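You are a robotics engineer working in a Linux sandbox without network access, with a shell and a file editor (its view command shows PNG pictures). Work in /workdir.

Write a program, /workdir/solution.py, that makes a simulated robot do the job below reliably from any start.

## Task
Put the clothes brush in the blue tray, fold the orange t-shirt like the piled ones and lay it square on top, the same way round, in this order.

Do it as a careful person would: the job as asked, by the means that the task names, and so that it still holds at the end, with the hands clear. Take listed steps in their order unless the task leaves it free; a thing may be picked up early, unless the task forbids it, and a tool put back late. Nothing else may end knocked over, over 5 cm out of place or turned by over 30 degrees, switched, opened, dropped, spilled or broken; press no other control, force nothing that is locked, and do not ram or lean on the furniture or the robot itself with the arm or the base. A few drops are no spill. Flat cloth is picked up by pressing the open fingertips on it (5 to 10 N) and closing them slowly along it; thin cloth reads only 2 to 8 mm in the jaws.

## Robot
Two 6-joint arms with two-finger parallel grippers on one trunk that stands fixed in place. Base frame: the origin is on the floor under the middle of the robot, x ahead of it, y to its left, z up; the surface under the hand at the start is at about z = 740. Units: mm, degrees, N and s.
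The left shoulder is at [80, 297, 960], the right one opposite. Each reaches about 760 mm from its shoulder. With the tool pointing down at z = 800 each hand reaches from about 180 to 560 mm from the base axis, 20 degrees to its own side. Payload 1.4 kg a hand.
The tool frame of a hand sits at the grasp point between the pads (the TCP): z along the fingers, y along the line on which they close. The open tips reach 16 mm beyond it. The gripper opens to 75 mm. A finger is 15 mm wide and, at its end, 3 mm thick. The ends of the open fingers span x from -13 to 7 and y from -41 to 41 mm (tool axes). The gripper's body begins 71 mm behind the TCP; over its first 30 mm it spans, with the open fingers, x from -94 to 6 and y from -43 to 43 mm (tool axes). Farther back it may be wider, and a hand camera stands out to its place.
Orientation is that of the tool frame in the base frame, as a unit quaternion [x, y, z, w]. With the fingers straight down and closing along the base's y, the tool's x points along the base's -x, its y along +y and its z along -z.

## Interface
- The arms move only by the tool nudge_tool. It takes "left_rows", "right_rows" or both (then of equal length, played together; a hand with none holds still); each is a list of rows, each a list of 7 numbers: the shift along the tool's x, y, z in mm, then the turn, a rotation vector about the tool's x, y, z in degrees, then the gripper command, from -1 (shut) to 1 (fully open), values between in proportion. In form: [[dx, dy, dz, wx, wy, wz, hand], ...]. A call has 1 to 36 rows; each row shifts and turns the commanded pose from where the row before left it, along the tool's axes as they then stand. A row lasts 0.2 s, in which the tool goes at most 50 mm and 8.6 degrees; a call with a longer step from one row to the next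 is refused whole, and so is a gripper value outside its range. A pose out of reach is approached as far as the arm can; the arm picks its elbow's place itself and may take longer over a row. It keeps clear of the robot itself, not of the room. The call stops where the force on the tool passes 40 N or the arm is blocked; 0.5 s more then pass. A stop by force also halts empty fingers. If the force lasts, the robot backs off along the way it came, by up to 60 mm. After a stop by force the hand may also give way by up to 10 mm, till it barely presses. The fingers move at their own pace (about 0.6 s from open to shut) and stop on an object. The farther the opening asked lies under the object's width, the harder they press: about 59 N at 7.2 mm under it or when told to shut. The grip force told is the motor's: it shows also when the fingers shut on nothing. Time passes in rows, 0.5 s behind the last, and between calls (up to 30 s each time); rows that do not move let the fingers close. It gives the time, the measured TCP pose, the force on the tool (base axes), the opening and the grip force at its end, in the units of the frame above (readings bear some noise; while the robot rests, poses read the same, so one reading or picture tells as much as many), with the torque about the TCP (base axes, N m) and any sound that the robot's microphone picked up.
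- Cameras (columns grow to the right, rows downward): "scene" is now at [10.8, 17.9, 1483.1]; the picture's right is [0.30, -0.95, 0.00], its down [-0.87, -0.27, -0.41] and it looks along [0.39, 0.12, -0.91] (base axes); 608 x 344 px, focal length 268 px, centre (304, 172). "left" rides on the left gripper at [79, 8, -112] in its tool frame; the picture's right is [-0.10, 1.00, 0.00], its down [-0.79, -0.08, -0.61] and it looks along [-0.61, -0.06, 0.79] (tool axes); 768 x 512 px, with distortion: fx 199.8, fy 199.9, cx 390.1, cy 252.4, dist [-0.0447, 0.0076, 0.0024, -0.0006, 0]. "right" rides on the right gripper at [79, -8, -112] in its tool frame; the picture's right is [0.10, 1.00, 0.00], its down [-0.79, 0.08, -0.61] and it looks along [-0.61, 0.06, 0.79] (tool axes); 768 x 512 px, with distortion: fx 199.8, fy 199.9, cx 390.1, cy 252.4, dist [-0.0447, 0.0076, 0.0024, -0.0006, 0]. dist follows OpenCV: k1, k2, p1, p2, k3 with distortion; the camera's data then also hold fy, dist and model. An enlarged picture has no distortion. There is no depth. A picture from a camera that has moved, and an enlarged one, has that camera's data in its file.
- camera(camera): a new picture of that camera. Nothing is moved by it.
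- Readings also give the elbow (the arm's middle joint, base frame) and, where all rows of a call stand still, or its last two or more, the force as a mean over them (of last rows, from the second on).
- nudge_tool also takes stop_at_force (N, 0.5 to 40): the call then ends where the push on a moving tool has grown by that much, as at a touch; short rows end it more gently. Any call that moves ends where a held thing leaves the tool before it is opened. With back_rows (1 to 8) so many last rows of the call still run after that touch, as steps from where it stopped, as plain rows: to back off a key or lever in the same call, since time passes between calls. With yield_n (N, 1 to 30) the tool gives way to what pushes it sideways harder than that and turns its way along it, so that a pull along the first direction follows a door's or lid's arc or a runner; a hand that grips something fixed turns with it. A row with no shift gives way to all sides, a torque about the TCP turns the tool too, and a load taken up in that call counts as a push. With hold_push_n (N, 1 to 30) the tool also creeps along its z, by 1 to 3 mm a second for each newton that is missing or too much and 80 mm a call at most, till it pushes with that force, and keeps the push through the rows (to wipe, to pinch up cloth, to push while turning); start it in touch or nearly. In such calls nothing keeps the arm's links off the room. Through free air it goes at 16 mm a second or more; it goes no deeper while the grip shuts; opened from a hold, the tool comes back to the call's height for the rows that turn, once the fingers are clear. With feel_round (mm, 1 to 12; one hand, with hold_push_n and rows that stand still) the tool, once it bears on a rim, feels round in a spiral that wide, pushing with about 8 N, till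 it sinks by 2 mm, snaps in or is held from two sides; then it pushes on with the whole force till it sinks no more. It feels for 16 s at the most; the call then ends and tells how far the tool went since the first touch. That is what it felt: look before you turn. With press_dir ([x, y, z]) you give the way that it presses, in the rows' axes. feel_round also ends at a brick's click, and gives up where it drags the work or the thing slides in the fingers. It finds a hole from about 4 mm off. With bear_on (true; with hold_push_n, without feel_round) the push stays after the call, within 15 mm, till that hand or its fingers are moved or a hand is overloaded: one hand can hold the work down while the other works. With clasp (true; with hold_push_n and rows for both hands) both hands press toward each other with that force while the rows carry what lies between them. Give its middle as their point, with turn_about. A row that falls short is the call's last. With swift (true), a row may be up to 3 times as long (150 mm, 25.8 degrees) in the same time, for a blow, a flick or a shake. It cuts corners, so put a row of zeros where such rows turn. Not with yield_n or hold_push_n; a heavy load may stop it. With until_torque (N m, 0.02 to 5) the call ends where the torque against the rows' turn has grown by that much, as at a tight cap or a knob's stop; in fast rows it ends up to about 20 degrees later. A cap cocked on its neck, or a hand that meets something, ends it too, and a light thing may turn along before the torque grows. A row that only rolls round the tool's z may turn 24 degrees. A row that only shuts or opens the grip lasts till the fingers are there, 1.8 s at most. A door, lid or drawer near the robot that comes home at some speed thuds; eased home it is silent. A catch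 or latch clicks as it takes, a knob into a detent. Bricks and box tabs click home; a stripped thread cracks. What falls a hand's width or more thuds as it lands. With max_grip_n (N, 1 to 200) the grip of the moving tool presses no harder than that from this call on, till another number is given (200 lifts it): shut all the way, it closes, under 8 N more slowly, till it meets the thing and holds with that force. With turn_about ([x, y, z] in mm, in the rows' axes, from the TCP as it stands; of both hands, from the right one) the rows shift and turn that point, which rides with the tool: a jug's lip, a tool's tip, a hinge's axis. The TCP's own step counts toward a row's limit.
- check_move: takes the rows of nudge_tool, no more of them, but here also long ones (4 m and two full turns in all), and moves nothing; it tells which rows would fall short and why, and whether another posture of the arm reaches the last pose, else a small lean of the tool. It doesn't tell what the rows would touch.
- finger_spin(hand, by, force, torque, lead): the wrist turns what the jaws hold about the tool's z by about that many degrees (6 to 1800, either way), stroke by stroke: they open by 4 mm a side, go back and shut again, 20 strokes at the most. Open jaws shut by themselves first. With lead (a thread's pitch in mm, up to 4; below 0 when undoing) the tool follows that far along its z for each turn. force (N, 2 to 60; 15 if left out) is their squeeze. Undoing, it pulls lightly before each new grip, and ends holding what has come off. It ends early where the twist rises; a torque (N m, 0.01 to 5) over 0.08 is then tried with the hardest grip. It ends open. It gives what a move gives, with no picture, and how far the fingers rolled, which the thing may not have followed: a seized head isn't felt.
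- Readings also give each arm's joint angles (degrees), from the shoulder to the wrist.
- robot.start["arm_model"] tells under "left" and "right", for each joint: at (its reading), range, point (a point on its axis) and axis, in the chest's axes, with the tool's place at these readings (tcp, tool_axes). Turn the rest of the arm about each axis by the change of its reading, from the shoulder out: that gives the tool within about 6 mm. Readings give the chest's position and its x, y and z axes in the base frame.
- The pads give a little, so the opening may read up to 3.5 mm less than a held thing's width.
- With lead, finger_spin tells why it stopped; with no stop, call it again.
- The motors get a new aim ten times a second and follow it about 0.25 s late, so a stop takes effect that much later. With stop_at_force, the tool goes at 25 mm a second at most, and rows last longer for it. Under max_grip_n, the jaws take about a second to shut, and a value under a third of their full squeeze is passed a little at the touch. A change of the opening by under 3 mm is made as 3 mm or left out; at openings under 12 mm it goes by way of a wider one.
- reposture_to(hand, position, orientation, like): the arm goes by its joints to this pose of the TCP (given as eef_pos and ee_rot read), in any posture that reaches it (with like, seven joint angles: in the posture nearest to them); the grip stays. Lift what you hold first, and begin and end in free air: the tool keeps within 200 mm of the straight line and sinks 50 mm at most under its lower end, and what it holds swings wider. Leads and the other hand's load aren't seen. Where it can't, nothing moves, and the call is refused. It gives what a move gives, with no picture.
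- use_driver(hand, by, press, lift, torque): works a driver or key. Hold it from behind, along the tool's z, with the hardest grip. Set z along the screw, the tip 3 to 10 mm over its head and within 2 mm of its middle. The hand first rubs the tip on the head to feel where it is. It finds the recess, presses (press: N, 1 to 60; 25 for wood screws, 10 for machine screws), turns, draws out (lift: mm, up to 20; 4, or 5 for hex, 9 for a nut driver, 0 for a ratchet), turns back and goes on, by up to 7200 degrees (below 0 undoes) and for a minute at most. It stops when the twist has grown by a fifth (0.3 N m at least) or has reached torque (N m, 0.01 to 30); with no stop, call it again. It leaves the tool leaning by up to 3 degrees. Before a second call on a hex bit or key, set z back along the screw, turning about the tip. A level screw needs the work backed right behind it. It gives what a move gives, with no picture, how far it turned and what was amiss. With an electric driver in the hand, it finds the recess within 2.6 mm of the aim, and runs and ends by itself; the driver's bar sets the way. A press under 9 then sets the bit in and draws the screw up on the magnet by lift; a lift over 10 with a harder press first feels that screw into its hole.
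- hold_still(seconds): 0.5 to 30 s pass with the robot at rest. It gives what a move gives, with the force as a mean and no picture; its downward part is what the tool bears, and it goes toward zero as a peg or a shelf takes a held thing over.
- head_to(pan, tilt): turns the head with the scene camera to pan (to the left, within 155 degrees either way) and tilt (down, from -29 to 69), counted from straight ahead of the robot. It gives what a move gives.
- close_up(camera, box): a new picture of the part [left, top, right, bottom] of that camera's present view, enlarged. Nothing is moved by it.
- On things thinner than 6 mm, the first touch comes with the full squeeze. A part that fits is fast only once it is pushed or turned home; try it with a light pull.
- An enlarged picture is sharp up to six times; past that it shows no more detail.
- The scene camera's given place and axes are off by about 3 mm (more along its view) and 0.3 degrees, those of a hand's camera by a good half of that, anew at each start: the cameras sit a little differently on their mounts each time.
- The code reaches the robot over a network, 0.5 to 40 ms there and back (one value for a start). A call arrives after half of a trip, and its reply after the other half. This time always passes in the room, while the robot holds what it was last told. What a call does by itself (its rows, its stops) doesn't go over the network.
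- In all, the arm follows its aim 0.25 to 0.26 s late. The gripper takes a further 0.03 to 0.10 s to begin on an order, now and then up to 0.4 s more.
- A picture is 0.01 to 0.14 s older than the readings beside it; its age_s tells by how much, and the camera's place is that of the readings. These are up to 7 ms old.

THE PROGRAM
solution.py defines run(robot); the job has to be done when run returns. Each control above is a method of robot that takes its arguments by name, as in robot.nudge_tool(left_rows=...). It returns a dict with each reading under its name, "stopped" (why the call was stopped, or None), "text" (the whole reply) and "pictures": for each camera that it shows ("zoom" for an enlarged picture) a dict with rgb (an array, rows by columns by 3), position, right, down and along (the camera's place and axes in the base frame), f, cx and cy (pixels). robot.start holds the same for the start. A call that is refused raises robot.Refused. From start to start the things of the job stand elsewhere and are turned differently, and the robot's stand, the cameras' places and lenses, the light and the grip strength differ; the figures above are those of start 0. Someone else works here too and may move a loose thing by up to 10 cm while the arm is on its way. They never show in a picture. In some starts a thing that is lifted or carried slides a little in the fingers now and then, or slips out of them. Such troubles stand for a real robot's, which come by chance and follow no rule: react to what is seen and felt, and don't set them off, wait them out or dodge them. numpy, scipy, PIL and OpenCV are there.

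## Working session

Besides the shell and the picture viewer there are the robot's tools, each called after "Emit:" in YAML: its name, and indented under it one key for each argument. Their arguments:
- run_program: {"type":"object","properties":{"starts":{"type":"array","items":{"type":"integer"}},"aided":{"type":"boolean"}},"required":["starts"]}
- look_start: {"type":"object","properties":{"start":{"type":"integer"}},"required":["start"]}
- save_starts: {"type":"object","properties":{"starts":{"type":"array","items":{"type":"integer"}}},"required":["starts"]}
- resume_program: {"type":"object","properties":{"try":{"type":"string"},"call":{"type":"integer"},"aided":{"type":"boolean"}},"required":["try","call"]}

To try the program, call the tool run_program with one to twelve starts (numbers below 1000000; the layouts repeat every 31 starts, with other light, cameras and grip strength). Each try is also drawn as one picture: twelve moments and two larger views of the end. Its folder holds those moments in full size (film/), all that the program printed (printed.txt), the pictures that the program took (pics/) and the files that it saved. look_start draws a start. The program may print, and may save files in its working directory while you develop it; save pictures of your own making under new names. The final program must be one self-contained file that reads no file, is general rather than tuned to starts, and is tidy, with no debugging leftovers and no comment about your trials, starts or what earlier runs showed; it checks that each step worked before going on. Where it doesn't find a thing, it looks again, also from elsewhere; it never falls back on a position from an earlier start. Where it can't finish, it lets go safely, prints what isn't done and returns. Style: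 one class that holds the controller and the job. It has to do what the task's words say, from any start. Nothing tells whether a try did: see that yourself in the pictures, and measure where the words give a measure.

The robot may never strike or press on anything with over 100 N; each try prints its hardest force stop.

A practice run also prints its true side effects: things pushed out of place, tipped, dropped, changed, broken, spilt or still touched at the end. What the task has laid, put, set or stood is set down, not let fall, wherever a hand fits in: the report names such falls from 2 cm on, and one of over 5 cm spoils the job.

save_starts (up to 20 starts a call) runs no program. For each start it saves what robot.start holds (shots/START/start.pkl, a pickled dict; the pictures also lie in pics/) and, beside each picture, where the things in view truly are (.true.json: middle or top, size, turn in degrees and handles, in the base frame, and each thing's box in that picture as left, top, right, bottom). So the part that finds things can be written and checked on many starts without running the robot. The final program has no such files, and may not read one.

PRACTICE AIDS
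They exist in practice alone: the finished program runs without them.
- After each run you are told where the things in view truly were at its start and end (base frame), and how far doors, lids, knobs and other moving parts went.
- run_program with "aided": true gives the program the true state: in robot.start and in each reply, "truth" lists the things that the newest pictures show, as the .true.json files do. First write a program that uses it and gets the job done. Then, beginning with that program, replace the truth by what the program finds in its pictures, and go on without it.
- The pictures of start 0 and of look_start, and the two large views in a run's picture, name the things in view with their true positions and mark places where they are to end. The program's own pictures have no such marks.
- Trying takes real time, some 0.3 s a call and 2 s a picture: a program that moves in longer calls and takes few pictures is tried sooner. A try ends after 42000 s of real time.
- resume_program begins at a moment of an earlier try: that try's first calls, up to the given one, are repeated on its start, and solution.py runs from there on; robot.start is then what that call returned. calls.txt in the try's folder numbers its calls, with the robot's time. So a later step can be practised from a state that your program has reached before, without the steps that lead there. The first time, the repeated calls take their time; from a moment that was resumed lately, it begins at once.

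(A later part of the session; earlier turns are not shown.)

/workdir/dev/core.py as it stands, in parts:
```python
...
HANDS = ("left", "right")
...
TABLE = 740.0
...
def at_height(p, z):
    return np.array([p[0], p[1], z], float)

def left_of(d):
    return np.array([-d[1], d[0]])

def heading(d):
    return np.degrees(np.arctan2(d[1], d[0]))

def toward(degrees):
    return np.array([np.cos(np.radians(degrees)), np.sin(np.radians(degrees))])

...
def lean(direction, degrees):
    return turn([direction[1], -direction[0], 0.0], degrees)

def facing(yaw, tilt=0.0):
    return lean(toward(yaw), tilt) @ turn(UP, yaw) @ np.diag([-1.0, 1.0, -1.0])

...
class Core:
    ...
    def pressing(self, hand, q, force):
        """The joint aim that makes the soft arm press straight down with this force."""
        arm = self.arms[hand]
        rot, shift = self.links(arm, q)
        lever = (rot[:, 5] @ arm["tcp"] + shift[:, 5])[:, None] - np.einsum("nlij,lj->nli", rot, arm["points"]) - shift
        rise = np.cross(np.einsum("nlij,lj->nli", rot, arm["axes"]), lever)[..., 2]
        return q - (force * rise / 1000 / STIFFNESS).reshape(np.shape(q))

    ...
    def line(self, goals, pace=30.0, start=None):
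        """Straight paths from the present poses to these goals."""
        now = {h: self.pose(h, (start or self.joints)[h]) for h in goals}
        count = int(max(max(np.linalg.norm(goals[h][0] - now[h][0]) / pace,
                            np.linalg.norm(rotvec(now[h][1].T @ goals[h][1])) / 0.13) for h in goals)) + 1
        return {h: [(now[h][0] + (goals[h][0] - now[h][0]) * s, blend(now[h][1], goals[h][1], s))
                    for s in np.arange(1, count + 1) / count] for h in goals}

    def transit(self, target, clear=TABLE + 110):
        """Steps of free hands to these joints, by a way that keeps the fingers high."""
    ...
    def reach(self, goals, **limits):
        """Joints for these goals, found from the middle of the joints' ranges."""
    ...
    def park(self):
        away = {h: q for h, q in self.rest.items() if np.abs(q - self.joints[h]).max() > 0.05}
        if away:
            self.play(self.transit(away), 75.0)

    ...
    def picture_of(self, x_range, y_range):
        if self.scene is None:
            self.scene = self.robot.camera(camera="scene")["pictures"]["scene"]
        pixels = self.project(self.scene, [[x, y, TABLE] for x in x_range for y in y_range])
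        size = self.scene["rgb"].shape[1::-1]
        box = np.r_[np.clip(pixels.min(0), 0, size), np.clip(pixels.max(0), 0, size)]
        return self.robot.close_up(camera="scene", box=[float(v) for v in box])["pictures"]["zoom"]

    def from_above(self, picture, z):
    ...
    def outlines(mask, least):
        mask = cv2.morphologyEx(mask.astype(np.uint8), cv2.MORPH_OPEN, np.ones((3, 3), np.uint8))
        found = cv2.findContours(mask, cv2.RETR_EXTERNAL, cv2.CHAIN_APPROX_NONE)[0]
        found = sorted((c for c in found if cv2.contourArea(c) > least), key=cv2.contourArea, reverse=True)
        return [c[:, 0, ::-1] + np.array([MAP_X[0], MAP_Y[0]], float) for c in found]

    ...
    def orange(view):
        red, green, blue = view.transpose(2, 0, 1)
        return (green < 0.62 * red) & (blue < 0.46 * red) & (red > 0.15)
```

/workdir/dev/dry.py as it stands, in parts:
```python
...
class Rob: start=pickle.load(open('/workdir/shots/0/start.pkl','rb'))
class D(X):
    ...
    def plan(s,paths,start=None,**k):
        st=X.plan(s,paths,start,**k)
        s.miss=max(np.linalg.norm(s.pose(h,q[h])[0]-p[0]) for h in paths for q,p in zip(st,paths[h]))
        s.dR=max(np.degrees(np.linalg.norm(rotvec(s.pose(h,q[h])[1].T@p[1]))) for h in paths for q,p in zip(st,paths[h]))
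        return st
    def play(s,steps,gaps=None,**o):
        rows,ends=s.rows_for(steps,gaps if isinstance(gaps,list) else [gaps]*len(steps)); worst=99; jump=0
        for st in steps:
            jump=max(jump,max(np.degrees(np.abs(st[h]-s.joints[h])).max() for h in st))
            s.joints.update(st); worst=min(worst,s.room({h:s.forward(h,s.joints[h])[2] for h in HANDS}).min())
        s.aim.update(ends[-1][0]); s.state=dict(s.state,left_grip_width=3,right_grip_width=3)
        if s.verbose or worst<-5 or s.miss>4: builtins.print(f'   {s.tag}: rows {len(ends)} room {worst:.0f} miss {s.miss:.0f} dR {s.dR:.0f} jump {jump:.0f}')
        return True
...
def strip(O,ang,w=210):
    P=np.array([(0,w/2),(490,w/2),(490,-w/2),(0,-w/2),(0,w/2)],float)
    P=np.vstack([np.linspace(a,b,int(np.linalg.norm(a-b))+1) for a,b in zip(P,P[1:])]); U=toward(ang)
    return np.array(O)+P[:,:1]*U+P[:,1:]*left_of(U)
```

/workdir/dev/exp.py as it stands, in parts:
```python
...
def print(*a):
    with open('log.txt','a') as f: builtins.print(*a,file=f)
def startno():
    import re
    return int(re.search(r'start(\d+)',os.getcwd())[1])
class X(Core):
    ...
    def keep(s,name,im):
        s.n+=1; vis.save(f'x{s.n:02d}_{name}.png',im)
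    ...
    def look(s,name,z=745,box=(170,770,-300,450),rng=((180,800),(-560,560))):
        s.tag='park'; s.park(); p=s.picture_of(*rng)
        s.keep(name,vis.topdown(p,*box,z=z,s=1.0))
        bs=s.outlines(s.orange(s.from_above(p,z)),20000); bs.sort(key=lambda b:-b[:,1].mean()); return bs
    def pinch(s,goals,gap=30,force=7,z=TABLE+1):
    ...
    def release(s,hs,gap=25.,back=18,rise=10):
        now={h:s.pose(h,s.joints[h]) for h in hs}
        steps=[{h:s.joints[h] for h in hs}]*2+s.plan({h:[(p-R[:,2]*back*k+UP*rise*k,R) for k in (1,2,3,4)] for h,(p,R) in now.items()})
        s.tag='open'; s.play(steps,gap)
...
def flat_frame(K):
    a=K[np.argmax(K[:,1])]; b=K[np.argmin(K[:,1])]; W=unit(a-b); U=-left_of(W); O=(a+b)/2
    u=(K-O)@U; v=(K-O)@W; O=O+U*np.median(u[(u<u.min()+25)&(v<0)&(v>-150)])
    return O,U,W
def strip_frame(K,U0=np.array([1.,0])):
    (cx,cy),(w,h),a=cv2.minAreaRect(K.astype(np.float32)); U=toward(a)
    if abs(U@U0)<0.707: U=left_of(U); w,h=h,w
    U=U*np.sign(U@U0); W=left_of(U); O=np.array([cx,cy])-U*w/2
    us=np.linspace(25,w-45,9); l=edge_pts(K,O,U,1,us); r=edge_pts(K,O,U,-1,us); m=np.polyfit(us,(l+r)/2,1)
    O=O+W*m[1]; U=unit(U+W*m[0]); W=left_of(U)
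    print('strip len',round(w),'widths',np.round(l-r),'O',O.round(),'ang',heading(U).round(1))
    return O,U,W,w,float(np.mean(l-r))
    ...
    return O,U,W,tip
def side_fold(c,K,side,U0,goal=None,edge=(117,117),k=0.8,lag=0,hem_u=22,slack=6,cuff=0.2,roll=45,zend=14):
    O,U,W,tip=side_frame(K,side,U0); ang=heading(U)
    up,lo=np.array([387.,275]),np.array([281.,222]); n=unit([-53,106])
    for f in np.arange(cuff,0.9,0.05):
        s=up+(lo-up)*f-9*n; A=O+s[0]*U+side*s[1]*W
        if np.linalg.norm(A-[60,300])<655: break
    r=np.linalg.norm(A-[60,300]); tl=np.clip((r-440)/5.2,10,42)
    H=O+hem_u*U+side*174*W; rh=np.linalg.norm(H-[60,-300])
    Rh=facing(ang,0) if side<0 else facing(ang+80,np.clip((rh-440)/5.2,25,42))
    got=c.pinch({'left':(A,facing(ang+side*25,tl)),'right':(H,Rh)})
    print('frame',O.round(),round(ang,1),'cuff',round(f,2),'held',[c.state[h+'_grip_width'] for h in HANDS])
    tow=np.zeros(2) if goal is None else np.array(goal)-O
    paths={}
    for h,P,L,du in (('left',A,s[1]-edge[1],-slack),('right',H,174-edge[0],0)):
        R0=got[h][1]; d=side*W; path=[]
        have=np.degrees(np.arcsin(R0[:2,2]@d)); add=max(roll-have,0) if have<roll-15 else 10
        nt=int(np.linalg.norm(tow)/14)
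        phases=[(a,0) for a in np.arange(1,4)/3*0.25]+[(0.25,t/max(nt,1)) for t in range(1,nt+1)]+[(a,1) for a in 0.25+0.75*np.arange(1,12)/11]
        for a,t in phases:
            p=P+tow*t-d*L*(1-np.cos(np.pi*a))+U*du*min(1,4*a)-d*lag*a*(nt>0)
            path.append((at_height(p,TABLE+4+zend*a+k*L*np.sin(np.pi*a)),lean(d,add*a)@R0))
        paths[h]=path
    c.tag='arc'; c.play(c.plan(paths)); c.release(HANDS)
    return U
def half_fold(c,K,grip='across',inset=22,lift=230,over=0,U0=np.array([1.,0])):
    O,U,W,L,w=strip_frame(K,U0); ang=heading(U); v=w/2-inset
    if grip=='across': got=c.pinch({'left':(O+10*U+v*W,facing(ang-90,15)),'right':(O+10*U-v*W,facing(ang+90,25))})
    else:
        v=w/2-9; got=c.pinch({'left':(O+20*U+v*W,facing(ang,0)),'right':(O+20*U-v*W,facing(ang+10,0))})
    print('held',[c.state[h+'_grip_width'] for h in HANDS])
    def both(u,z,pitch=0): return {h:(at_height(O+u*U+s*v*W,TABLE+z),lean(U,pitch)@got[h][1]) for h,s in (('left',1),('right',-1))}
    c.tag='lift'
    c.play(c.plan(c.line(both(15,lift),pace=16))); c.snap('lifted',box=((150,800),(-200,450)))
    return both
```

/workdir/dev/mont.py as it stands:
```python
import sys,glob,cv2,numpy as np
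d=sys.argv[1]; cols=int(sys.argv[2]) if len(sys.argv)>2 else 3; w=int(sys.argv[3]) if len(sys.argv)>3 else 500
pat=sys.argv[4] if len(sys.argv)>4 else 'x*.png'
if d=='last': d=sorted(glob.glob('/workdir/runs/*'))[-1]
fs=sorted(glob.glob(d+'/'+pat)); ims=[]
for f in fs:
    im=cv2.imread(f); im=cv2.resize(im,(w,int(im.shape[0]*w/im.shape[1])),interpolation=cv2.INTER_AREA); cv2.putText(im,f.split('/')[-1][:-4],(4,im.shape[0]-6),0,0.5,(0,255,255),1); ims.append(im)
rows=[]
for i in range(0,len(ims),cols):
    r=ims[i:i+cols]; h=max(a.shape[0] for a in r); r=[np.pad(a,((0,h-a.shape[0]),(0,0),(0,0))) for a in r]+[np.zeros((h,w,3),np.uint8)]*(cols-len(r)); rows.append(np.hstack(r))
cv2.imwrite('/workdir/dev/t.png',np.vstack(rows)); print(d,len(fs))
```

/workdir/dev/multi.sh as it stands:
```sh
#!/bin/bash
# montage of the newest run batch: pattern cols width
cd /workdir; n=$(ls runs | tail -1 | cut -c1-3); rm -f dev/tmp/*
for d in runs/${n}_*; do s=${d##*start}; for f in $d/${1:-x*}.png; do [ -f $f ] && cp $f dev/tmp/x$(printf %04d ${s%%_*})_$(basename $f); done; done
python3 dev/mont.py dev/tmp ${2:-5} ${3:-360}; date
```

```bash
cd /workdir/dev; python3 - <<'E'
s=open('exp.py').read()
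a=s.index('def half_fold')
s=s[:a]+'''def half_fold(c,K,grip='side',lift=245,over=0,pitch=0,bow=15,U0=np.array([1.,0])):
    O,U,W,L,w=strip_frame(K,U0); ang=heading(U)
    near=K[((K-O)@U<45)]; vl,vr=((near-O)@W).max(),((near-O)@W).min()
    du,dv,yl,yr,t={'across':(9,20,80,90,0),'side':(18,9,0,0,-12),'diag':(13,13,45,-40,-12)}[grip]
    vs={'left':vl-dv,'right':vr+dv}
    got=c.pinch({h:(O+du*U+vs[h]*W,facing(ang+y,t)) for h,y in (('left',yl),('right',yr))})
    print('held',[c.state[h+'_grip_width'] for h in HANDS])
    def both(u,z,pitch=0): return {h:(at_height(O+u*U+vs[h]*W,TABLE+z),lean(U,pitch)@got[h][1]) for h in HANDS}
    c.tag='lift'
    c.play(c.plan(c.line(both(20,lift,10),pace=16)))
    p=c.picture_of((180,800),(-300,500)); c.keep('lifted',p['rgb']); b=c.outlines(c.orange(c.from_above(p,744)),300)
    uc=20+490-0.85*lift
    if b:
        P=np.vstack(b); u=(P-O)@U; v=(P-O)@W; m=(np.abs(v)<25)&(u>150)
        if m.any(): print('collar expected',uc,'seen',u[m].max()); uc=u[m].max() if abs(u[m].max()-uc)<60 else uc
    ue=uc+over-14; path={h:[] for h in HANDS}; n=18
    for a in np.arange(1,n+1)/n:
        u=20+(ue-20)*a; z=min(lift,26+(ue-u)*0.93+bow*np.sin(np.pi*min(1,(ue-u)/240)))
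        for h,g in both(u,z,10+pitch*a).items(): path[h].append(g)
    c.tag='lay'; c.play(c.plan(path)); c.release(HANDS)
'''
open('exp.py','w').write(s)
E
python3 - <<'E'
from dry import *
D.picture_of=lambda s,*a:{'rgb':0}; D.keep=lambda *a:0; D.from_above=lambda *a:np.zeros((5,5,3))
for g in ('across','side','diag'):
    c=D(Rob()); c.verbose=False; c.park(); c.verbose=True
    half_fold(c,strip((220,115),3),grip=g)
E
```

```text
strip len 490 widths [210. 210. 210. 210. 210. 210. 210. 210. 210.] O [220. 115.] ang 3.0
   pinch left [225. 200. 741.] miss 0.0 q [ 16.  10. 157.  13.  87.  95.] dR [-3.  0. -4.]
   pinch right [233.  31. 741.] miss 0.0 q [ 65.  42. 100.  35.  88. -29.] dR [3. 0. 1.]
   over: rows 23 room 0 miss 0 dR 0 jump 8
   down: rows 5 room -0 miss 0 dR 0 jump 9
   close: rows 4 room -0 miss 0 dR 0 jump 0
held [3, 3]
   lift: rows 16 room 0 miss 0 dR 0 jump 5
   lay: rows 18 room 0 miss 0 dR 5 jump 6
   open: rows 6 room 6 miss 0 dR 1 jump 5
strip len 490 widths [210. 210. 210. 210. 210. 210. 210. 210. 210.] O [220. 115.] ang 3.0
   pinch left [233. 212. 741.] miss 0.0 q [ 18.  28. 133.  31.  86.  21.] dR [-0.  0. -0.]
   pinch right [243.  20. 741.] miss 0.0 q [51. 50. 90. 49. 81. 47.] dR [-0.  0.  0.]
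   over: rows 24 room 23 miss 0 dR 0 jump 7
   down: rows 5 room 3 miss 0 dR 0 jump 6
   close: rows 4 room 3 miss 0 dR 0 jump 0
held [3, 3]
   lift: rows 16 room 19 miss 0 dR 3 jump 4
   lay: rows 18 room 34 miss 0 dR 18 jump 7
   open: rows 6 room 86 miss 0 dR 2 jump 6
strip len 490 widths [210. 210. 210. 210. 210. 210. 210. 210. 210.] O [220. 115.] ang 3.0
   pinch left [228. 208. 741.] miss 0.0 q [  9.  21. 145.  21.  80.  56.] dR [-0.  0. -0.]
   pinch right [238.  24. 741.] miss 0.0 q [ 49.  40. 109.  32.  78.  86.] dR [0. 0. 0.]
   over: rows 24 room 32 miss 0 dR 0 jump 7
   down: rows 5 room 6 miss 0 dR 0 jump 7
   close: rows 4 room 6 miss 0 dR 0 jump 0
held [3, 3]
   lift: rows 16 room 30 miss 0 dR 0 jump 4
   lay: rows 18 room 62 miss 0 dR 8 jump 7
   open: rows 6 room 70 miss 0 dR 2 jump 6
```

```bash
cd /workdir; cat > solution.py <<'E'
import sys; sys.path.insert(0,'/workdir/dev')
from exp import *
def run(robot):
    c=X(robot); c.state=robot.head_to(pan=0,tilt=60)
    V=startno()//31
    P=[dict(),dict(edge=(112,122)),dict(k=0.95),dict(k=0.65),dict(cuff=0.45),dict(slack=0,hem_u=14)][V]
    K=c.look('flat')[0]; O,U,W=flat_frame(K)
    U=side_fold(c,K,-1,U,goal=(228,110),**P)
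    K=c.look('first')[0]
    U=side_fold(c,K,1,U,**P)
    K=c.look('second')[0]
    half_fold(c,K,grip=('across','side','diag')[V%3])
    c.look('half')
E
sed -i 's/hem_u=22,slack=6/hem_u=18,slack=6/' dev/exp.py
```

```text
(no output)
```

Emit:
run_program:
  starts: [30,61,92,123,154,185]
  aided: true

```text
start 30: the program ran to its end; ended at 81 s after 27 calls; force stops 0; side effects: none; picture: runs/015_start30/film.png
truly, at the start (base frame, mm): clothes brush middle [388.0, -111.0, 757.0], turned -23.0 degrees; tee tray top [562.0, -202.0, 744.0], turned -82.0 degrees; orange t-shirt middle [469.0, 222.0, 742.0], its own corners (two of the hem, then the upper outer ends) [[217.0, 30.0, 742.0], [202.0, 394.0, 743.0], [585.0, 502.0, 743.0], [607.0, -47.0, 743.0]], the middle of its top edge [693.0, 231.0, 742.0], 100% lying open; folded club shirt middle [320.0, -296.0, 771.0], turned -94.0 degrees; folded club shirt middle [317.0, -308.0, 750.0], turned -97.0 degrees; blue tray middle [562.0, -202.0, 751.0], turned -82.0 degrees
truly, at the end (base frame, mm): clothes brush middle [388.0, -111.0, 757.0], turned -23.0 degrees; tee tray top [562.0, -202.0, 744.0], turned -82.0 degrees; orange t-shirt middle [424.0, 88.0, 751.0], its own corners (two of the hem, then the upper outer ends) [[473.0, 86.0, 784.0], [259.0, 22.0, 770.0], [508.0, 61.0, 763.0], [496.0, 164.0, 747.0]], the middle of its top edge [589.0, 138.0, 742.0], 37% lying open; paper tape roll middle [224.0, 560.0, 752.0], turned -90.0 degrees; remote middle [249.0, -620.0, 749.0], turned -10.0 degrees; preamp middle [389.0, -630.0, 751.0], turned -98.0 degrees; mailer left inner wall middle [306.0, -741.0, 741.0], turned to 0.0 degrees (shut 90.0, open 0.0); mailer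 left wall top middle [306.0, -775.0, 741.0], turned to 0.0 degrees (shut 90.0, open 0.0); folded club shirt middle [320.0, -296.0, 771.0], turned -94.0 degrees; folded club shirt middle [317.0, -308.0, 750.0], turned -97.0 degrees; mailer left outer wall middle [306.0, -810.0, 741.0], turned to -0.0 degrees (shut 90.0, open 0.0); mailer left back ear middle [395.0, -819.0, 741.0], turned to 0.0 degrees (shut 90.0, open 0.0); mailer left front ear middle [217.0, -819.0, 741.0], turned to -0.0 degrees (shut 90.0, open 0.0); badge carton middle [614.0, -420.0, 770.0], turned -90.0 degrees; mailer left lid wing middle [486.0, -830.0, 741.0], turned to 0.0 degrees (shut 90.0, open 0.0); mailer middle [306.0, -940.0, 741.0], turned -90.0 degrees
truly, parts that move: mailer left inner wall turns from 90 (shut) to 0 (open) degrees: 0 at the start, 0 to 0 on the way, 0 at the end; mailer left wall top turns from 90 (shut) to 0 (open) degrees: 0 at the start, 0 to 0 on the way, 0 at the end; mailer left outer wall turns from 90 (shut) to 0 (open) degrees: -0 at the start, -0 to -0 on the way, -0 at the end; mailer left back ear turns from 90 (shut) to 0 (open) degrees: 0 at the start, 0 to 0 on the way, 0 at the end; mailer left front ear turns from 90 (shut) to 0 (open) degrees: -0 at the start, -0 to -0 on the way, -0 at the end; mailer left lid wing turns from 90 (shut) to 0 (open) degrees: 0 at the start, 0 to 0 on the way, 0 at the end

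start 61: the program ran to its end; ended at 80 s after 27 calls; force stops 0; side effects: none; picture: runs/015_start61/film.png
truly, at the start (base frame, mm): clothes brush middle [388.0, -111.0, 757.0], turned -23.0 degrees; tee tray top [562.0, -202.0, 744.0], turned -82.0 degrees; orange t-shirt middle [469.0, 222.0, 742.0], its own corners (two of the hem, then the upper outer ends) [[217.0, 30.0, 742.0], [202.0, 394.0, 743.0], [585.0, 502.0, 743.0], [607.0, -47.0, 743.0]], the middle of its top edge [693.0, 231.0, 742.0], 100% lying open; folded club shirt middle [320.0, -296.0, 771.0], turned -94.0 degrees; folded club shirt middle [317.0, -308.0, 750.0], turned -97.0 degrees; blue tray middle [562.0, -202.0, 751.0], turned -82.0 degrees
truly, at the end (base frame, mm): clothes brush middle [388.0, -111.0, 757.0], turned -23.0 degrees; tee tray top [562.0, -202.0, 744.0], turned -82.0 degrees; orange t-shirt middle [468.0, 120.0, 753.0], its own corners (two of the hem, then the upper outer ends) [[547.0, 93.0, 780.0], [535.0, 287.0, 752.0], [464.0, 123.0, 770.0], [484.0, 120.0, 762.0]], the middle of its top edge [569.0, 131.0, 742.0], 30% lying open; paper tape roll middle [224.0, 560.0, 752.0], turned -90.0 degrees; remote middle [249.0, -620.0, 749.0], turned -10.0 degrees; preamp middle [389.0, -630.0, 751.0], turned -98.0 degrees; mailer left inner wall middle [306.0, -741.0, 741.0], turned to 0.0 degrees (shut 90.0, open 0.0); mailer left wall top middle [306.0, -775.0, 741.0], turned to 0.0 degrees (shut 90.0, open 0.0); folded club shirt middle [320.0, -296.0, 771.0], turned -94.0 degrees; folded club shirt middle [317.0, -308.0, 750.0], turned -97.0 degrees; mailer left outer wall middle [306.0, -810.0, 741.0], turned to -0.0 degrees (shut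 90.0, open 0.0); mailer left back ear middle [395.0, -819.0, 741.0], turned to 0.0 degrees (shut 90.0, open 0.0); mailer left front ear middle [217.0, -819.0, 741.0], turned to -0.0 degrees (shut 90.0, open 0.0); badge carton middle [614.0, -420.0, 770.0], turned -90.0 degrees; mailer left lid wing middle [486.0, -830.0, 741.0], turned to 0.0 degrees (shut 90.0, open 0.0); mailer middle [306.0, -940.0, 741.0], turned -90.0 degrees
truly, parts that move: mailer left inner wall turns from 90 (shut) to 0 (open) degrees: 0 at the start, 0 to 0 on the way, 0 at the end; mailer left wall top turns from 90 (shut) to 0 (open) degrees: 0 at the start, 0 to 0 on the way, 0 at the end; mailer left outer wall turns from 90 (shut) to 0 (open) degrees: -0 at the start, -0 to -0 on the way, -0 at the end; mailer left back ear turns from 90 (shut) to 0 (open) degrees: 0 at the start, 0 to 0 on the way, 0 at the end; mailer left front ear turns from 90 (shut) to 0 (open) degrees: -0 at the start, -0 to -0 on the way, -0 at the end; mailer left lid wing turns from 90 (shut) to 0 (open) degrees: 0 at the start, 0 to 0 on the way, 0 at the end

start 92: the program ran to its end; ended at 96 s after 27 calls; force stops 0; side effects: none; picture: runs/015_start92/film.png
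truly, at the start (base frame, mm): clothes brush middle [388.0, -111.0, 757.0], turned -23.0 degrees; tee tray top [562.0, -202.0, 744.0], turned -82.0 degrees; orange t-shirt middle [469.0, 222.0, 742.0], its own corners (two of the hem, then the upper outer ends) [[217.0, 30.0, 742.0], [202.0, 394.0, 743.0], [585.0, 502.0, 743.0], [607.0, -47.0, 743.0]], the middle of its top edge [693.0, 231.0, 742.0], 100% lying open; folded club shirt middle [320.0, -296.0, 771.0], turned -94.0 degrees; folded club shirt middle [317.0, -308.0, 750.0], turned -97.0 degrees; blue tray middle [562.0, -202.0, 751.0], turned -82.0 degrees; paper tape roll middle [224.0, 560.0, 752.0], turned -90.0 degrees
truly, at the end (base frame, mm): clothes brush middle [388.0, -111.0, 757.0], turned -23.0 degrees; tee tray top [562.0, -202.0, 744.0], turned -82.0 degrees; orange t-shirt middle [439.0, 139.0, 753.0], its own corners (two of the hem, then the upper outer ends) [[544.0, 90.0, 773.0], [481.0, 223.0, 751.0], [503.0, 78.0, 750.0], [455.0, 207.0, 746.0]], the middle of its top edge [576.0, 151.0, 742.0], 28% lying open; paper tape roll middle [224.0, 560.0, 752.0], turned -90.0 degrees; remote middle [249.0, -620.0, 749.0], turned -10.0 degrees; preamp middle [389.0, -630.0, 751.0], turned -98.0 degrees; mailer left inner wall middle [306.0, -741.0, 741.0], turned to 0.0 degrees (shut 90.0, open 0.0); mailer left wall top middle [306.0, -775.0, 741.0], turned to 0.0 degrees (shut 90.0, open 0.0); folded club shirt middle [320.0, -296.0, 771.0], turned -94.0 degrees; folded club shirt middle [317.0, -308.0, 750.0], turned -97.0 degrees; mailer left outer wall middle [306.0, -810.0, 741.0], turned to -0.0 degrees (shut 90.0, open 0.0); mailer left back ear middle [395.0, -819.0, 741.0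], turned to 0.0 degrees (shut 90.0, open 0.0); mailer left front ear middle [217.0, -819.0, 741.0], turned to -0.0 degrees (shut 90.0, open 0.0); badge carton middle [614.0, -420.0, 770.0], turned -90.0 degrees; mailer left lid wing middle [486.0, -830.0, 741.0], turned to 0.0 degrees (shut 90.0, open 0.0); mailer middle [306.0, -940.0, 741.0], turned -90.0 degrees
truly, parts that move: mailer left inner wall turns from 90 (shut) to 0 (open) degrees: 0 at the start, 0 to 0 on the way, 0 at the end; mailer left wall top turns from 90 (shut) to 0 (open) degrees: 0 at the start, 0 to 0 on the way, 0 at the end; mailer left outer wall turns from 90 (shut) to 0 (open) degrees: -0 at the start, -0 to -0 on the way, -0 at the end; mailer left back ear turns from 90 (shut) to 0 (open) degrees: 0 at the start, 0 to 0 on the way, 0 at the end; mailer left lid wing turns from 90 (shut) to 0 (open) degrees: 0 at the start, 0 to 0 on the way, 0 at the end; mailer left front ear turns from 90 (shut) to 0 (open) degrees: -0 at the start, -0 to -0 on the way, -0 at the end

start 123: the program ran to its end; ended at 91 s after 27 calls; force stops 0; side effects: none; picture: runs/015_start123/film.png
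truly, at the start (base frame, mm): clothes brush middle [388.0, -111.0, 757.0], turned -23.0 degrees; tee tray top [562.0, -202.0, 744.0], turned -82.0 degrees; orange t-shirt middle [469.0, 222.0, 742.0], its own corners (two of the hem, then the upper outer ends) [[217.0, 30.0, 742.0], [202.0, 394.0, 743.0], [585.0, 502.0, 743.0], [607.0, -47.0, 743.0]], the middle of its top edge [693.0, 231.0, 742.0], 100% lying open; folded club shirt middle [320.0, -296.0, 771.0], turned -94.0 degrees; folded club shirt middle [317.0, -308.0, 750.0], turned -97.0 degrees; blue tray middle [562.0, -202.0, 751.0], turned -82.0 degrees
truly, at the end (base frame, mm): clothes brush middle [388.0, -111.0, 757.0], turned -23.0 degrees; tee tray top [562.0, -202.0, 744.0], turned -82.0 degrees; orange t-shirt middle [440.0, 160.0, 753.0], its own corners (two of the hem, then the upper outer ends) [[523.0, 60.0, 768.0], [519.0, 227.0, 764.0], [499.0, 146.0, 760.0], [480.0, 136.0, 749.0]], the middle of its top edge [587.0, 177.0, 742.0], 32% lying open; paper tape roll middle [224.0, 560.0, 752.0], turned -90.0 degrees; remote middle [249.0, -620.0, 749.0], turned -10.0 degrees; preamp middle [389.0, -630.0, 751.0], turned -98.0 degrees; mailer left inner wall middle [306.0, -741.0, 741.0], turned to 0.0 degrees (shut 90.0, open 0.0); mailer left wall top middle [306.0, -775.0, 741.0], turned to 0.0 degrees (shut 90.0, open 0.0); folded club shirt middle [320.0, -296.0, 771.0], turned -94.0 degrees; folded club shirt middle [317.0, -308.0, 750.0], turned -97.0 degrees; mailer left outer wall middle [306.0, -810.0, 741.0], turned to -0.0 degrees (shut 90.0, open 0.0); mailer left back ear middle [395.0, -819.0, 741.0], turned to 0.0 degrees (shut 90.0, open 0.0); mailer left front ear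 middle [217.0, -819.0, 741.0], turned to -0.0 degrees (shut 90.0, open 0.0); badge carton middle [614.0, -420.0, 770.0], turned -90.0 degrees; mailer left lid wing middle [486.0, -830.0, 741.0], turned to 0.0 degrees (shut 90.0, open 0.0); mailer middle [306.0, -940.0, 741.0], turned -90.0 degrees
truly, parts that move: mailer left inner wall turns from 90 (shut) to 0 (open) degrees: 0 at the start, 0 to 0 on the way, 0 at the end; mailer left wall top turns from 90 (shut) to 0 (open) degrees: 0 at the start, 0 to 0 on the way, 0 at the end; mailer left outer wall turns from 90 (shut) to 0 (open) degrees: -0 at the start, -0 to -0 on the way, -0 at the end; mailer left back ear turns from 90 (shut) to 0 (open) degrees: 0 at the start, 0 to 0 on the way, 0 at the end; mailer left lid wing turns from 90 (shut) to 0 (open) degrees: 0 at the start, 0 to 0 on the way, 0 at the end; mailer back wall turns from 90 (shut) to 0 (open) degrees: -0 at the start, -0 to -0 on the way, -0 at the end; mailer left front ear turns from 90 (shut) to 0 (open) degrees: -0 at the start, -0 to -0 on the way, -0 at the end

start 154: the program ran to its end; ended at 81 s after 27 calls; force stops 0; side effects: none; picture: runs/015_start154/film.png
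truly, at the start (base frame, mm): clothes brush middle [388.0, -111.0, 757.0], turned -23.0 degrees; tee tray top [562.0, -202.0, 744.0], turned -82.0 degrees; orange t-shirt middle [469.0, 222.0, 742.0], its own corners (two of the hem, then the upper outer ends) [[217.0, 30.0, 742.0], [202.0, 394.0, 743.0], [585.0, 502.0, 743.0], [607.0, -47.0, 743.0]], the middle of its top edge [693.0, 231.0, 742.0], 100% lying open; folded club shirt middle [320.0, -296.0, 771.0], turned -94.0 degrees; folded club shirt middle [317.0, -308.0, 750.0], turned -97.0 degrees; remote middle [249.0, -620.0, 749.0], turned -10.0 degrees; preamp middle [389.0, -630.0, 751.0], turned -98.0 degrees; mailer left inner wall middle [306.0, -741.0, 741.0], turned to 0.0 degrees (shut 90.0, open 0.0); badge carton middle [614.0, -420.0, 770.0], turned -90.0 degrees; mailer left wall top middle [306.0, -775.0, 741.0], turned to 0.0 degrees (shut 90.0, open 0.0); blue tray middle [562.0, -202.0, 751.0], turned -82.0 degrees; mailer left outer wall middle [306.0, -810.0, 741.0], turned to -0.0 degrees (shut 90.0, open 0.0); mailer left front ear middle [217.0, -819.0, 741.0], turned to -0.0 degrees (shut 90.0, open 0.0); mailer left back ear middle [395.0, -819.0, 741.0], turned to 0.0 degrees (shut 90.0, open 0.0)
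truly, at the end (base frame, mm): clothes brush middle [388.0, -111.0, 757.0], turned -23.0 degrees; tee tray top [562.0, -202.0, 744.0], turned -82.0 degrees; orange t-shirt middle [475.0, 147.0, 754.0], its own corners (two of the hem, then the upper outer ends) [[543.0, 49.0, 775.0], [577.0, 200.0, 770.0], [461.0, 186.0, 761.0], [433.0, 87.0, 749.0]], the middle of its top edge [586.0, 169.0, 742.0], 27% lying open; paper tape roll middle [224.0, 560.0, 752.0], turned -90.0 degrees; remote middle [249.0, -620.0, 749.0], turned -10.0 degrees; preamp middle [389.0, -630.0, 751.0], turned -98.0 degrees; mailer left inner wall middle [306.0, -741.0, 741.0], turned to 0.0 degrees (shut 90.0, open 0.0); mailer left wall top middle [306.0, -775.0, 741.0], turned to 0.0 degrees (shut 90.0, open 0.0); folded club shirt middle [320.0, -296.0, 771.0], turned -94.0 degrees; folded club shirt middle [317.0, -308.0, 750.0], turned -97.0 degrees; mailer left outer wall middle [306.0, -810.0, 741.0], turned to -0.0 degrees (shut 90.0, open 0.0); mailer left back ear middle [395.0, -819.0, 741.0], turned to 0.0 degrees (shut 90.0, open 0.0); mailer left front ear middle [217.0, -819.0, 741.0], turned to -0.0 degrees (shut 90.0, open 0.0); badge carton middle [614.0, -420.0, 770.0], turned -90.0 degrees; mailer left lid wing middle [486.0, -830.0, 741.0], turned to 0.0 degrees (shut 90.0, open 0.0); mailer middle [306.0, -940.0, 741.0], turned -90.0 degrees
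truly, parts that move: mailer left inner wall turns from 90 (shut) to 0 (open) degrees: 0 at the start, 0 to 0 on the way, 0 at the end; mailer left wall top turns from 90 (shut) to 0 (open) degrees: 0 at the start, 0 to 0 on the way, 0 at the end; mailer left outer wall turns from 90 (shut) to 0 (open) degrees: -0 at the start, -0 to -0 on the way, -0 at the end; mailer left front ear turns from 90 (shut) to 0 (open) degrees: -0 at the start, -0 to -0 on the way, -0 at the end; mailer left back ear turns from 90 (shut) to 0 (open) degrees: 0 at the start, 0 to 0 on the way, 0 at the end; mailer left lid wing turns from 90 (shut) to 0 (open) degrees: 0 at the start, 0 to 0 on the way, 0 at the end

start 185: the program ran to its end; ended at 77 s after 27 calls; force stops 0; side effects: none; picture: runs/015_start185/film.png
truly, at the start (base frame, mm): clothes brush middle [388.0, -111.0, 757.0], turned -23.0 degrees; tee tray top [562.0, -202.0, 744.0], turned -82.0 degrees; orange t-shirt middle [469.0, 222.0, 742.0], its own corners (two of the hem, then the upper outer ends) [[217.0, 30.0, 742.0], [202.0, 394.0, 743.0], [585.0, 502.0, 743.0], [607.0, -47.0, 743.0]], the middle of its top edge [693.0, 231.0, 742.0], 100% lying open; folded club shirt middle [320.0, -296.0, 771.0], turned -94.0 degrees; folded club shirt middle [317.0, -308.0, 750.0], turned -97.0 degrees; blue tray middle [562.0, -202.0, 751.0], turned -82.0 degrees
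truly, at the end (base frame, mm): clothes brush middle [388.0, -111.0, 757.0], turned -23.0 degrees; tee tray top [562.0, -202.0, 744.0], turned -82.0 degrees; orange t-shirt middle [476.0, 134.0, 754.0], its own corners (two of the hem, then the upper outer ends) [[564.0, 87.0, 780.0], [579.0, 236.0, 742.0], [519.0, 92.0, 753.0], [484.0, 127.0, 751.0]], the middle of its top edge [591.0, 154.0, 742.0], 29% lying open; paper tape roll middle [224.0, 560.0, 752.0], turned -90.0 degrees; remote middle [249.0, -620.0, 749.0], turned -10.0 degrees; preamp middle [389.0, -630.0, 751.0], turned -98.0 degrees; mailer left inner wall middle [306.0, -741.0, 741.0], turned to 0.0 degrees (shut 90.0, open 0.0); mailer left wall top middle [306.0, -775.0, 741.0], turned to 0.0 degrees (shut 90.0, open 0.0); folded club shirt middle [320.0, -296.0, 771.0], turned -94.0 degrees; folded club shirt middle [317.0, -308.0, 750.0], turned -97.0 degrees; mailer left outer wall middle [306.0, -810.0, 741.0], turned to -0.0 degrees (shut 90.0, open 0.0); mailer left back ear middle [395.0, -819.0, 741.0], turned to 0.0 degrees (shut 90.0, open 0.0); mailer left front ear middle [217.0, -819.0, 741.0], turned to -0.0 degrees (shut 90.0, open 0.0); badge carton middle [614.0, -420.0, 770.0], turned -90.0 degrees; mailer left lid wing middle [486.0, -830.0, 741.0], turned to 0.0 degrees (shut 90.0, open 0.0); mailer middle [306.0, -940.0, 741.0], turned -90.0 degrees
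truly, parts that move: mailer left inner wall turns from 90 (shut) to 0 (open) degrees: 0 at the start, 0 to 0 on the way, 0 at the end; mailer left wall top turns from 90 (shut) to 0 (open) degrees: 0 at the start, 0 to 0 on the way, 0 at the end; mailer left outer wall turns from 90 (shut) to 0 (open) degrees: -0 at the start, -0 to -0 on the way, -0 at the end; mailer left back ear turns from 90 (shut) to 0 (open) degrees: 0 at the start, 0 to 0 on the way, 0 at the end; mailer left lid wing turns from 90 (shut) to 0 (open) degrees: 0 at the start, 0 to 0 on the way, 0 at the end; mailer left front ear turns from 90 (shut) to 0 (open) degrees: -0 at the start, -0 to -0 on the way, -0 at the end
```

```bash
cd /workdir; for s in 30 61 92 123 154 185; do echo == $s; grep -E "held|!|strip|collar" runs/015_start$s/log.txt | cut -c1-170; done; bash dev/multi.sh 'x0[2-5]*' 8 200
```

```text
== 30
frame [200. 216.] 2.1 cuff 0.2 held [2.6, 3.1]
      ! right hand out of reach, approached as far as the arm can: row 34 (row 34: the arm would meet the robot's body; short by 18.0 mm and 1.0 degrees)
frame [205. 102.] 6.2 cuff 0.2 held [2.8, 0.0]
strip len 488 widths [246. 241. 215. 200. 198. 196. 197. 201. 202.] O [206. 122.] ang 4.7
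      ! left hand out of reach, approached as far as the arm can: row 22 (row 22: the arm would meet the robot's body; short by 3.0 mm and 0.0 degrees)
held [0.0, 2.6]
== 61
frame [200. 216.] 2.3 cuff 0.2 held [2.6, 2.8]
      ! right hand out of reach, approached as far as the arm can: row 34 (row 34: the arm would meet the robot's body; short by 19.0 mm and 1.0 degrees)
      ! right hand out of reach, approached as far as the arm can: row 2 (row 2: the arm would meet the robot's body; short by 7.0 mm and 0.0 degrees)
      ! right hand out of reach, approached as far as the arm can: row 1 (row 1: the arm would meet the robot's body; short by 29.0 mm and 7.0 degrees)
frame [203.  95.] 6.7 cuff 0.2 held [23.9, 24.1]
strip len 486 widths [263. 243. 221. 211. 209. 208. 208. 211. 210.] O [215. 132.] ang 2.4
held [2.9, 3.8]
collar expected 301.75 seen 352.716991327869
== 92
frame [207. 209.] 2.2 cuff 0.2 held [4.6, 0.0]
frame [229. 141.] 0.2 cuff 0.2 held [2.9, 3.8]
strip len 501 widths [198. 198. 200. 197. 194. 188. 179. 179. 178.] O [217. 113.] ang 5.9
held [2.9, 2.5]
collar expected 301.75 seen 369.53276796126295
== 123
frame [197. 213.] 2.6 cuff 0.2 held [2.8, 0.0]
frame [218. 150.] 0.6 cuff 0.2 held [1.8, 1.8]
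strip len 489 widths [229. 229. 224. 213. 210. 203. 194. 189. 194.] O [225. 140.] ang 3.3
held [3.0, 7.2]
== 154
frame [196. 213.] 2.3 cuff 0.45 held [2.6, 0.0]
      ! right hand out of reach, approached as far as the arm can: row 35 (row 35: the arm would meet the robot's body; short by 7.0 mm and 0.0 degrees)
frame [215. 136.] 1.3 cuff 0.45 held [2.6, 1.7]
strip len 488 widths [206. 208. 205. 205. 204. 197. 191. 188. 202.] O [220. 118.] ang 4.7
held [2.0, 3.2]
collar expected 301.75 seen 359.41194380034864
== 185
frame [198. 210.] 2.3 cuff 0.2 held [2.7, 0.0]
frame [227. 135.] 1.0 cuff 0.2 held [2.7, 2.0]
strip len 489 widths [232. 213. 204. 197. 193. 184. 177. 182. 178.] O [232. 125.] ang 3.7
held [2.3, 2.7]
collar expected 301.75 seen 351.16520368294715
dev/tmp 24
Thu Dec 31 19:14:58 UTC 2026
```

View /workdir/dev/t.png

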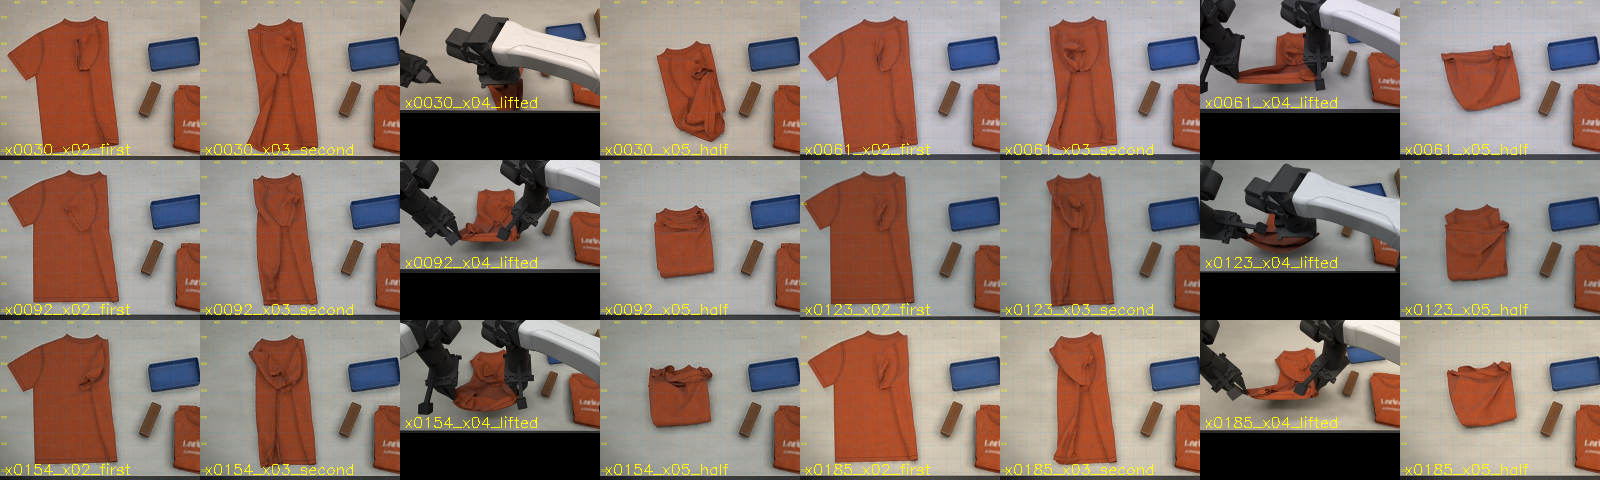

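```bash
cd /workdir; cat > dev/crop.py <<'E'
import sys,glob,cv2,numpy as np
# crop.py run 'patterns,..' starts x0 x1 y0 y1 cols scale : crops of the look() maps (box 170..770 x -300..450)
run,pats,starts=sys.argv[1],sys.argv[2].split(','),sys.argv[3].split(','); x0,x1,y0,y1,cols=map(int,sys.argv[4:9]); sc=float(sys.argv[9]); ims=[]
for p in pats:
    for s in starts:
        for f in sorted(glob.glob(f'/workdir/runs/{run}_start{s}*/x*{p}.png')):
            im=cv2.imread(f); im=im[770-x1:770-x0,max(0,450-y1):450-y0].copy(); im=np.clip(im*(200/np.percentile(im,90)),0,255).astype(np.uint8)
            im=cv2.resize(im,None,fx=sc,fy=sc,interpolation=cv2.INTER_AREA); cv2.putText(im,s+' '+f.split('/')[-1][1:-4],(3,14),0,0.45,(0,0,0),1); ims.append(im)
while len(ims)%cols: ims.append(ims[0]*0)
cv2.imwrite('/workdir/dev/t.png',np.vstack([np.hstack(ims[i:i+cols]) for i in range(0,len(ims),cols)]))
E
python3 dev/crop.py 015 second,half 92,123,154,185 190 750 -30 300 4 1.0; grep -B1 -A3 '!' runs/015_start61/log.txt | cut -c1-220 | head -20
```

```text
[43.8/279] over  | l tip[543 394 805] z[ 0.24  0.13 -0.96] err[2 2 9] F[0 2 2] w29.9/0 | r tip[223 266 821] z[-0.05  0.58 -0.82] err[14 -4 25] F[-1 -2  1] w30.1/0
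      ! right hand out of reach, approached as far as the arm can: row 34 (row 34: the arm would meet the robot's body; short by 19.0 mm and 1.0 degrees)
[44.7/280] down  | l tip[535 392 766] z[ 0.17  0.12 -0.98] err[11  2 48] F[-9 -1  0] w29.9/0 | r tip[206 264 767] z[-0.08  0.53 -0.85] err[ 4 14 60] F[ 0 -1  0] w30.1/0
      ! right hand out of reach, approached as far as the arm can: row 2 (row 2: the arm would meet the robot's body; short by 7.0 mm and 0.0 degrees)
[46.0/290] close  | l tip[531 391 744] z[ 0.15  0.11 -0.98] err[ 7  2 26] F[-3  0  2] w23.9/0 | r tip[206 266 768] z[-0.08  0.53 -0.84] err[ 4 16 61] F[ 0 -3  0] w24.1/0
      ! right hand out of reach, approached as far as the arm can: row 1 (row 1: the arm would meet the robot's body; short by 29.0 mm and 7.0 degrees)
frame [203.  95.] 6.7 cuff 0.2 held [23.9, 24.1]
[49.6/352] arc  | l tip[569 123 761] z[ 0.41  0.53 -0.75] err[ 4 -2  3] F[1 1 1] w1.6/52 | r tip[218 154 762] z[-0.11  0.73 -0.68] err[3 7 4] F[0 0 2] w0.0/39
[51.6/386] open  | l tip[538  87 836] z[ 0.43  0.51 -0.75] err[  1   1 -15] F[ 0  1 -1] w24.6/0 | r tip[226 101 840] z[-0.1   0.74 -0.66] err[ 3  7 -7] F[ 0  2 -2] w25.0/0
```

View /workdir/dev/t.png

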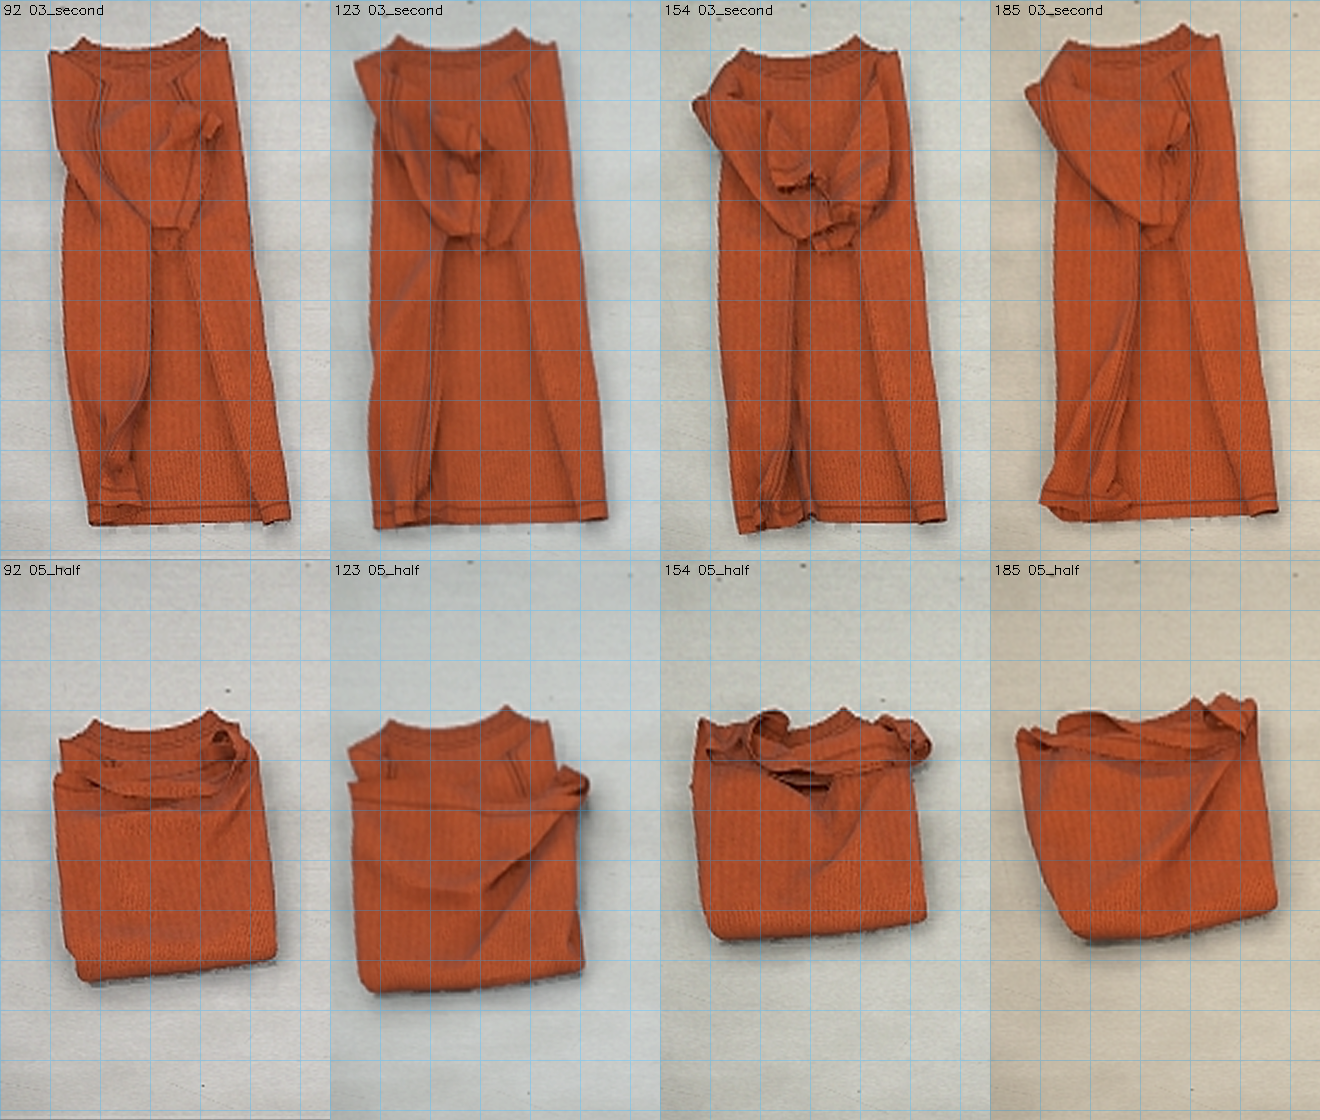

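```bash
cd /workdir; cat >> dev/exp.py <<'E'
def bye(c):
    c.tag='bye'
    c.play(c.transit(c.reach({'left':(np.array([330,330,960.]),facing(20,0)),'right':(np.array([330,-20,960.]),facing(60,0))})),75.)
    c.robot.head_to(pan=80,tilt=-20)
def box_of(K,U0):
    (cx,cy),(w,h),a=cv2.minAreaRect(K.astype(np.float32)); U=toward(a)
    if abs(U@U0)<0.707: U=left_of(U); w,h=h,w
    U=U*np.sign(U@U0); print('box',round(cx),round(cy),'len',round(w),'wid',round(h),'ang',round(heading(U),1),'fill',round(cv2.contourArea(K.astype(np.float32))/w/h,3))
    return np.array([cx,cy]),U,w,h
def twist(c,h,P,deg,shift=(0,0),force=5,gap=75.,z=TABLE+14,yaw0=None):
    base=c.arms[h]['points'][0][:2]; yaw0=heading(P+np.array(shift)/2-base)-deg/2 if yaw0 is None else yaw0
    q=c.reach({h:(at_height(P,z),facing(yaw0))},level=True); start={**c.joints,**q}
    up=c.plan({h:[(at_height(P,z+d),facing(yaw0)) for d in (15,50)]},start,level=True)
    c.tag='over'; c.play(c.transit(up[-1]),gap)
    n=int(abs(deg)/5)+1
    st=c.plan({h:[(at_height(P+np.array(shift)*a,z),facing(yaw0+deg*a)) for a in np.arange(n+1)/n]},start,level=True)
    pr=[{h:c.pressing(h,s[h],force)} for s in st]
    c.tag='down'; c.play([up[0],st[0],pr[0],pr[0]])
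    c.tag='twist'; c.play(pr[1:]); c.joints.update(st[-1])
    c.tag='up'; c.play(c.plan({h:[(at_height(P+np.array(shift),z+d),facing(yaw0+deg)) for d in (0,20,50,80)]}))
E
cat > solution.py <<'E'
import sys; sys.path.insert(0,'/workdir/dev')
from exp import *
def run(robot):
    c=X(robot)
    K=c.look('a',z=755)[0]; P,U,L,w=box_of(K,np.array([1.,0]))
    twist(c,'left',P,90,(-20,-40),force=4)
    K=c.look('b',z=755)[0]; P,U,L,w=box_of(K,np.array([0,1.]))
    twist(c,'left',P,85,(0,-30),force=4)
    K=c.look('c',z=755)[0]; P,U,L,w=box_of(K,np.array([-1.,0]))
    bye(c)
E
tail -3 runs/015_start92/calls.txt | cut -c1-150
```

```text
25 91.3 s nudge_tool
26 96.1 s nudge_tool
27 96.1 s close_up
```

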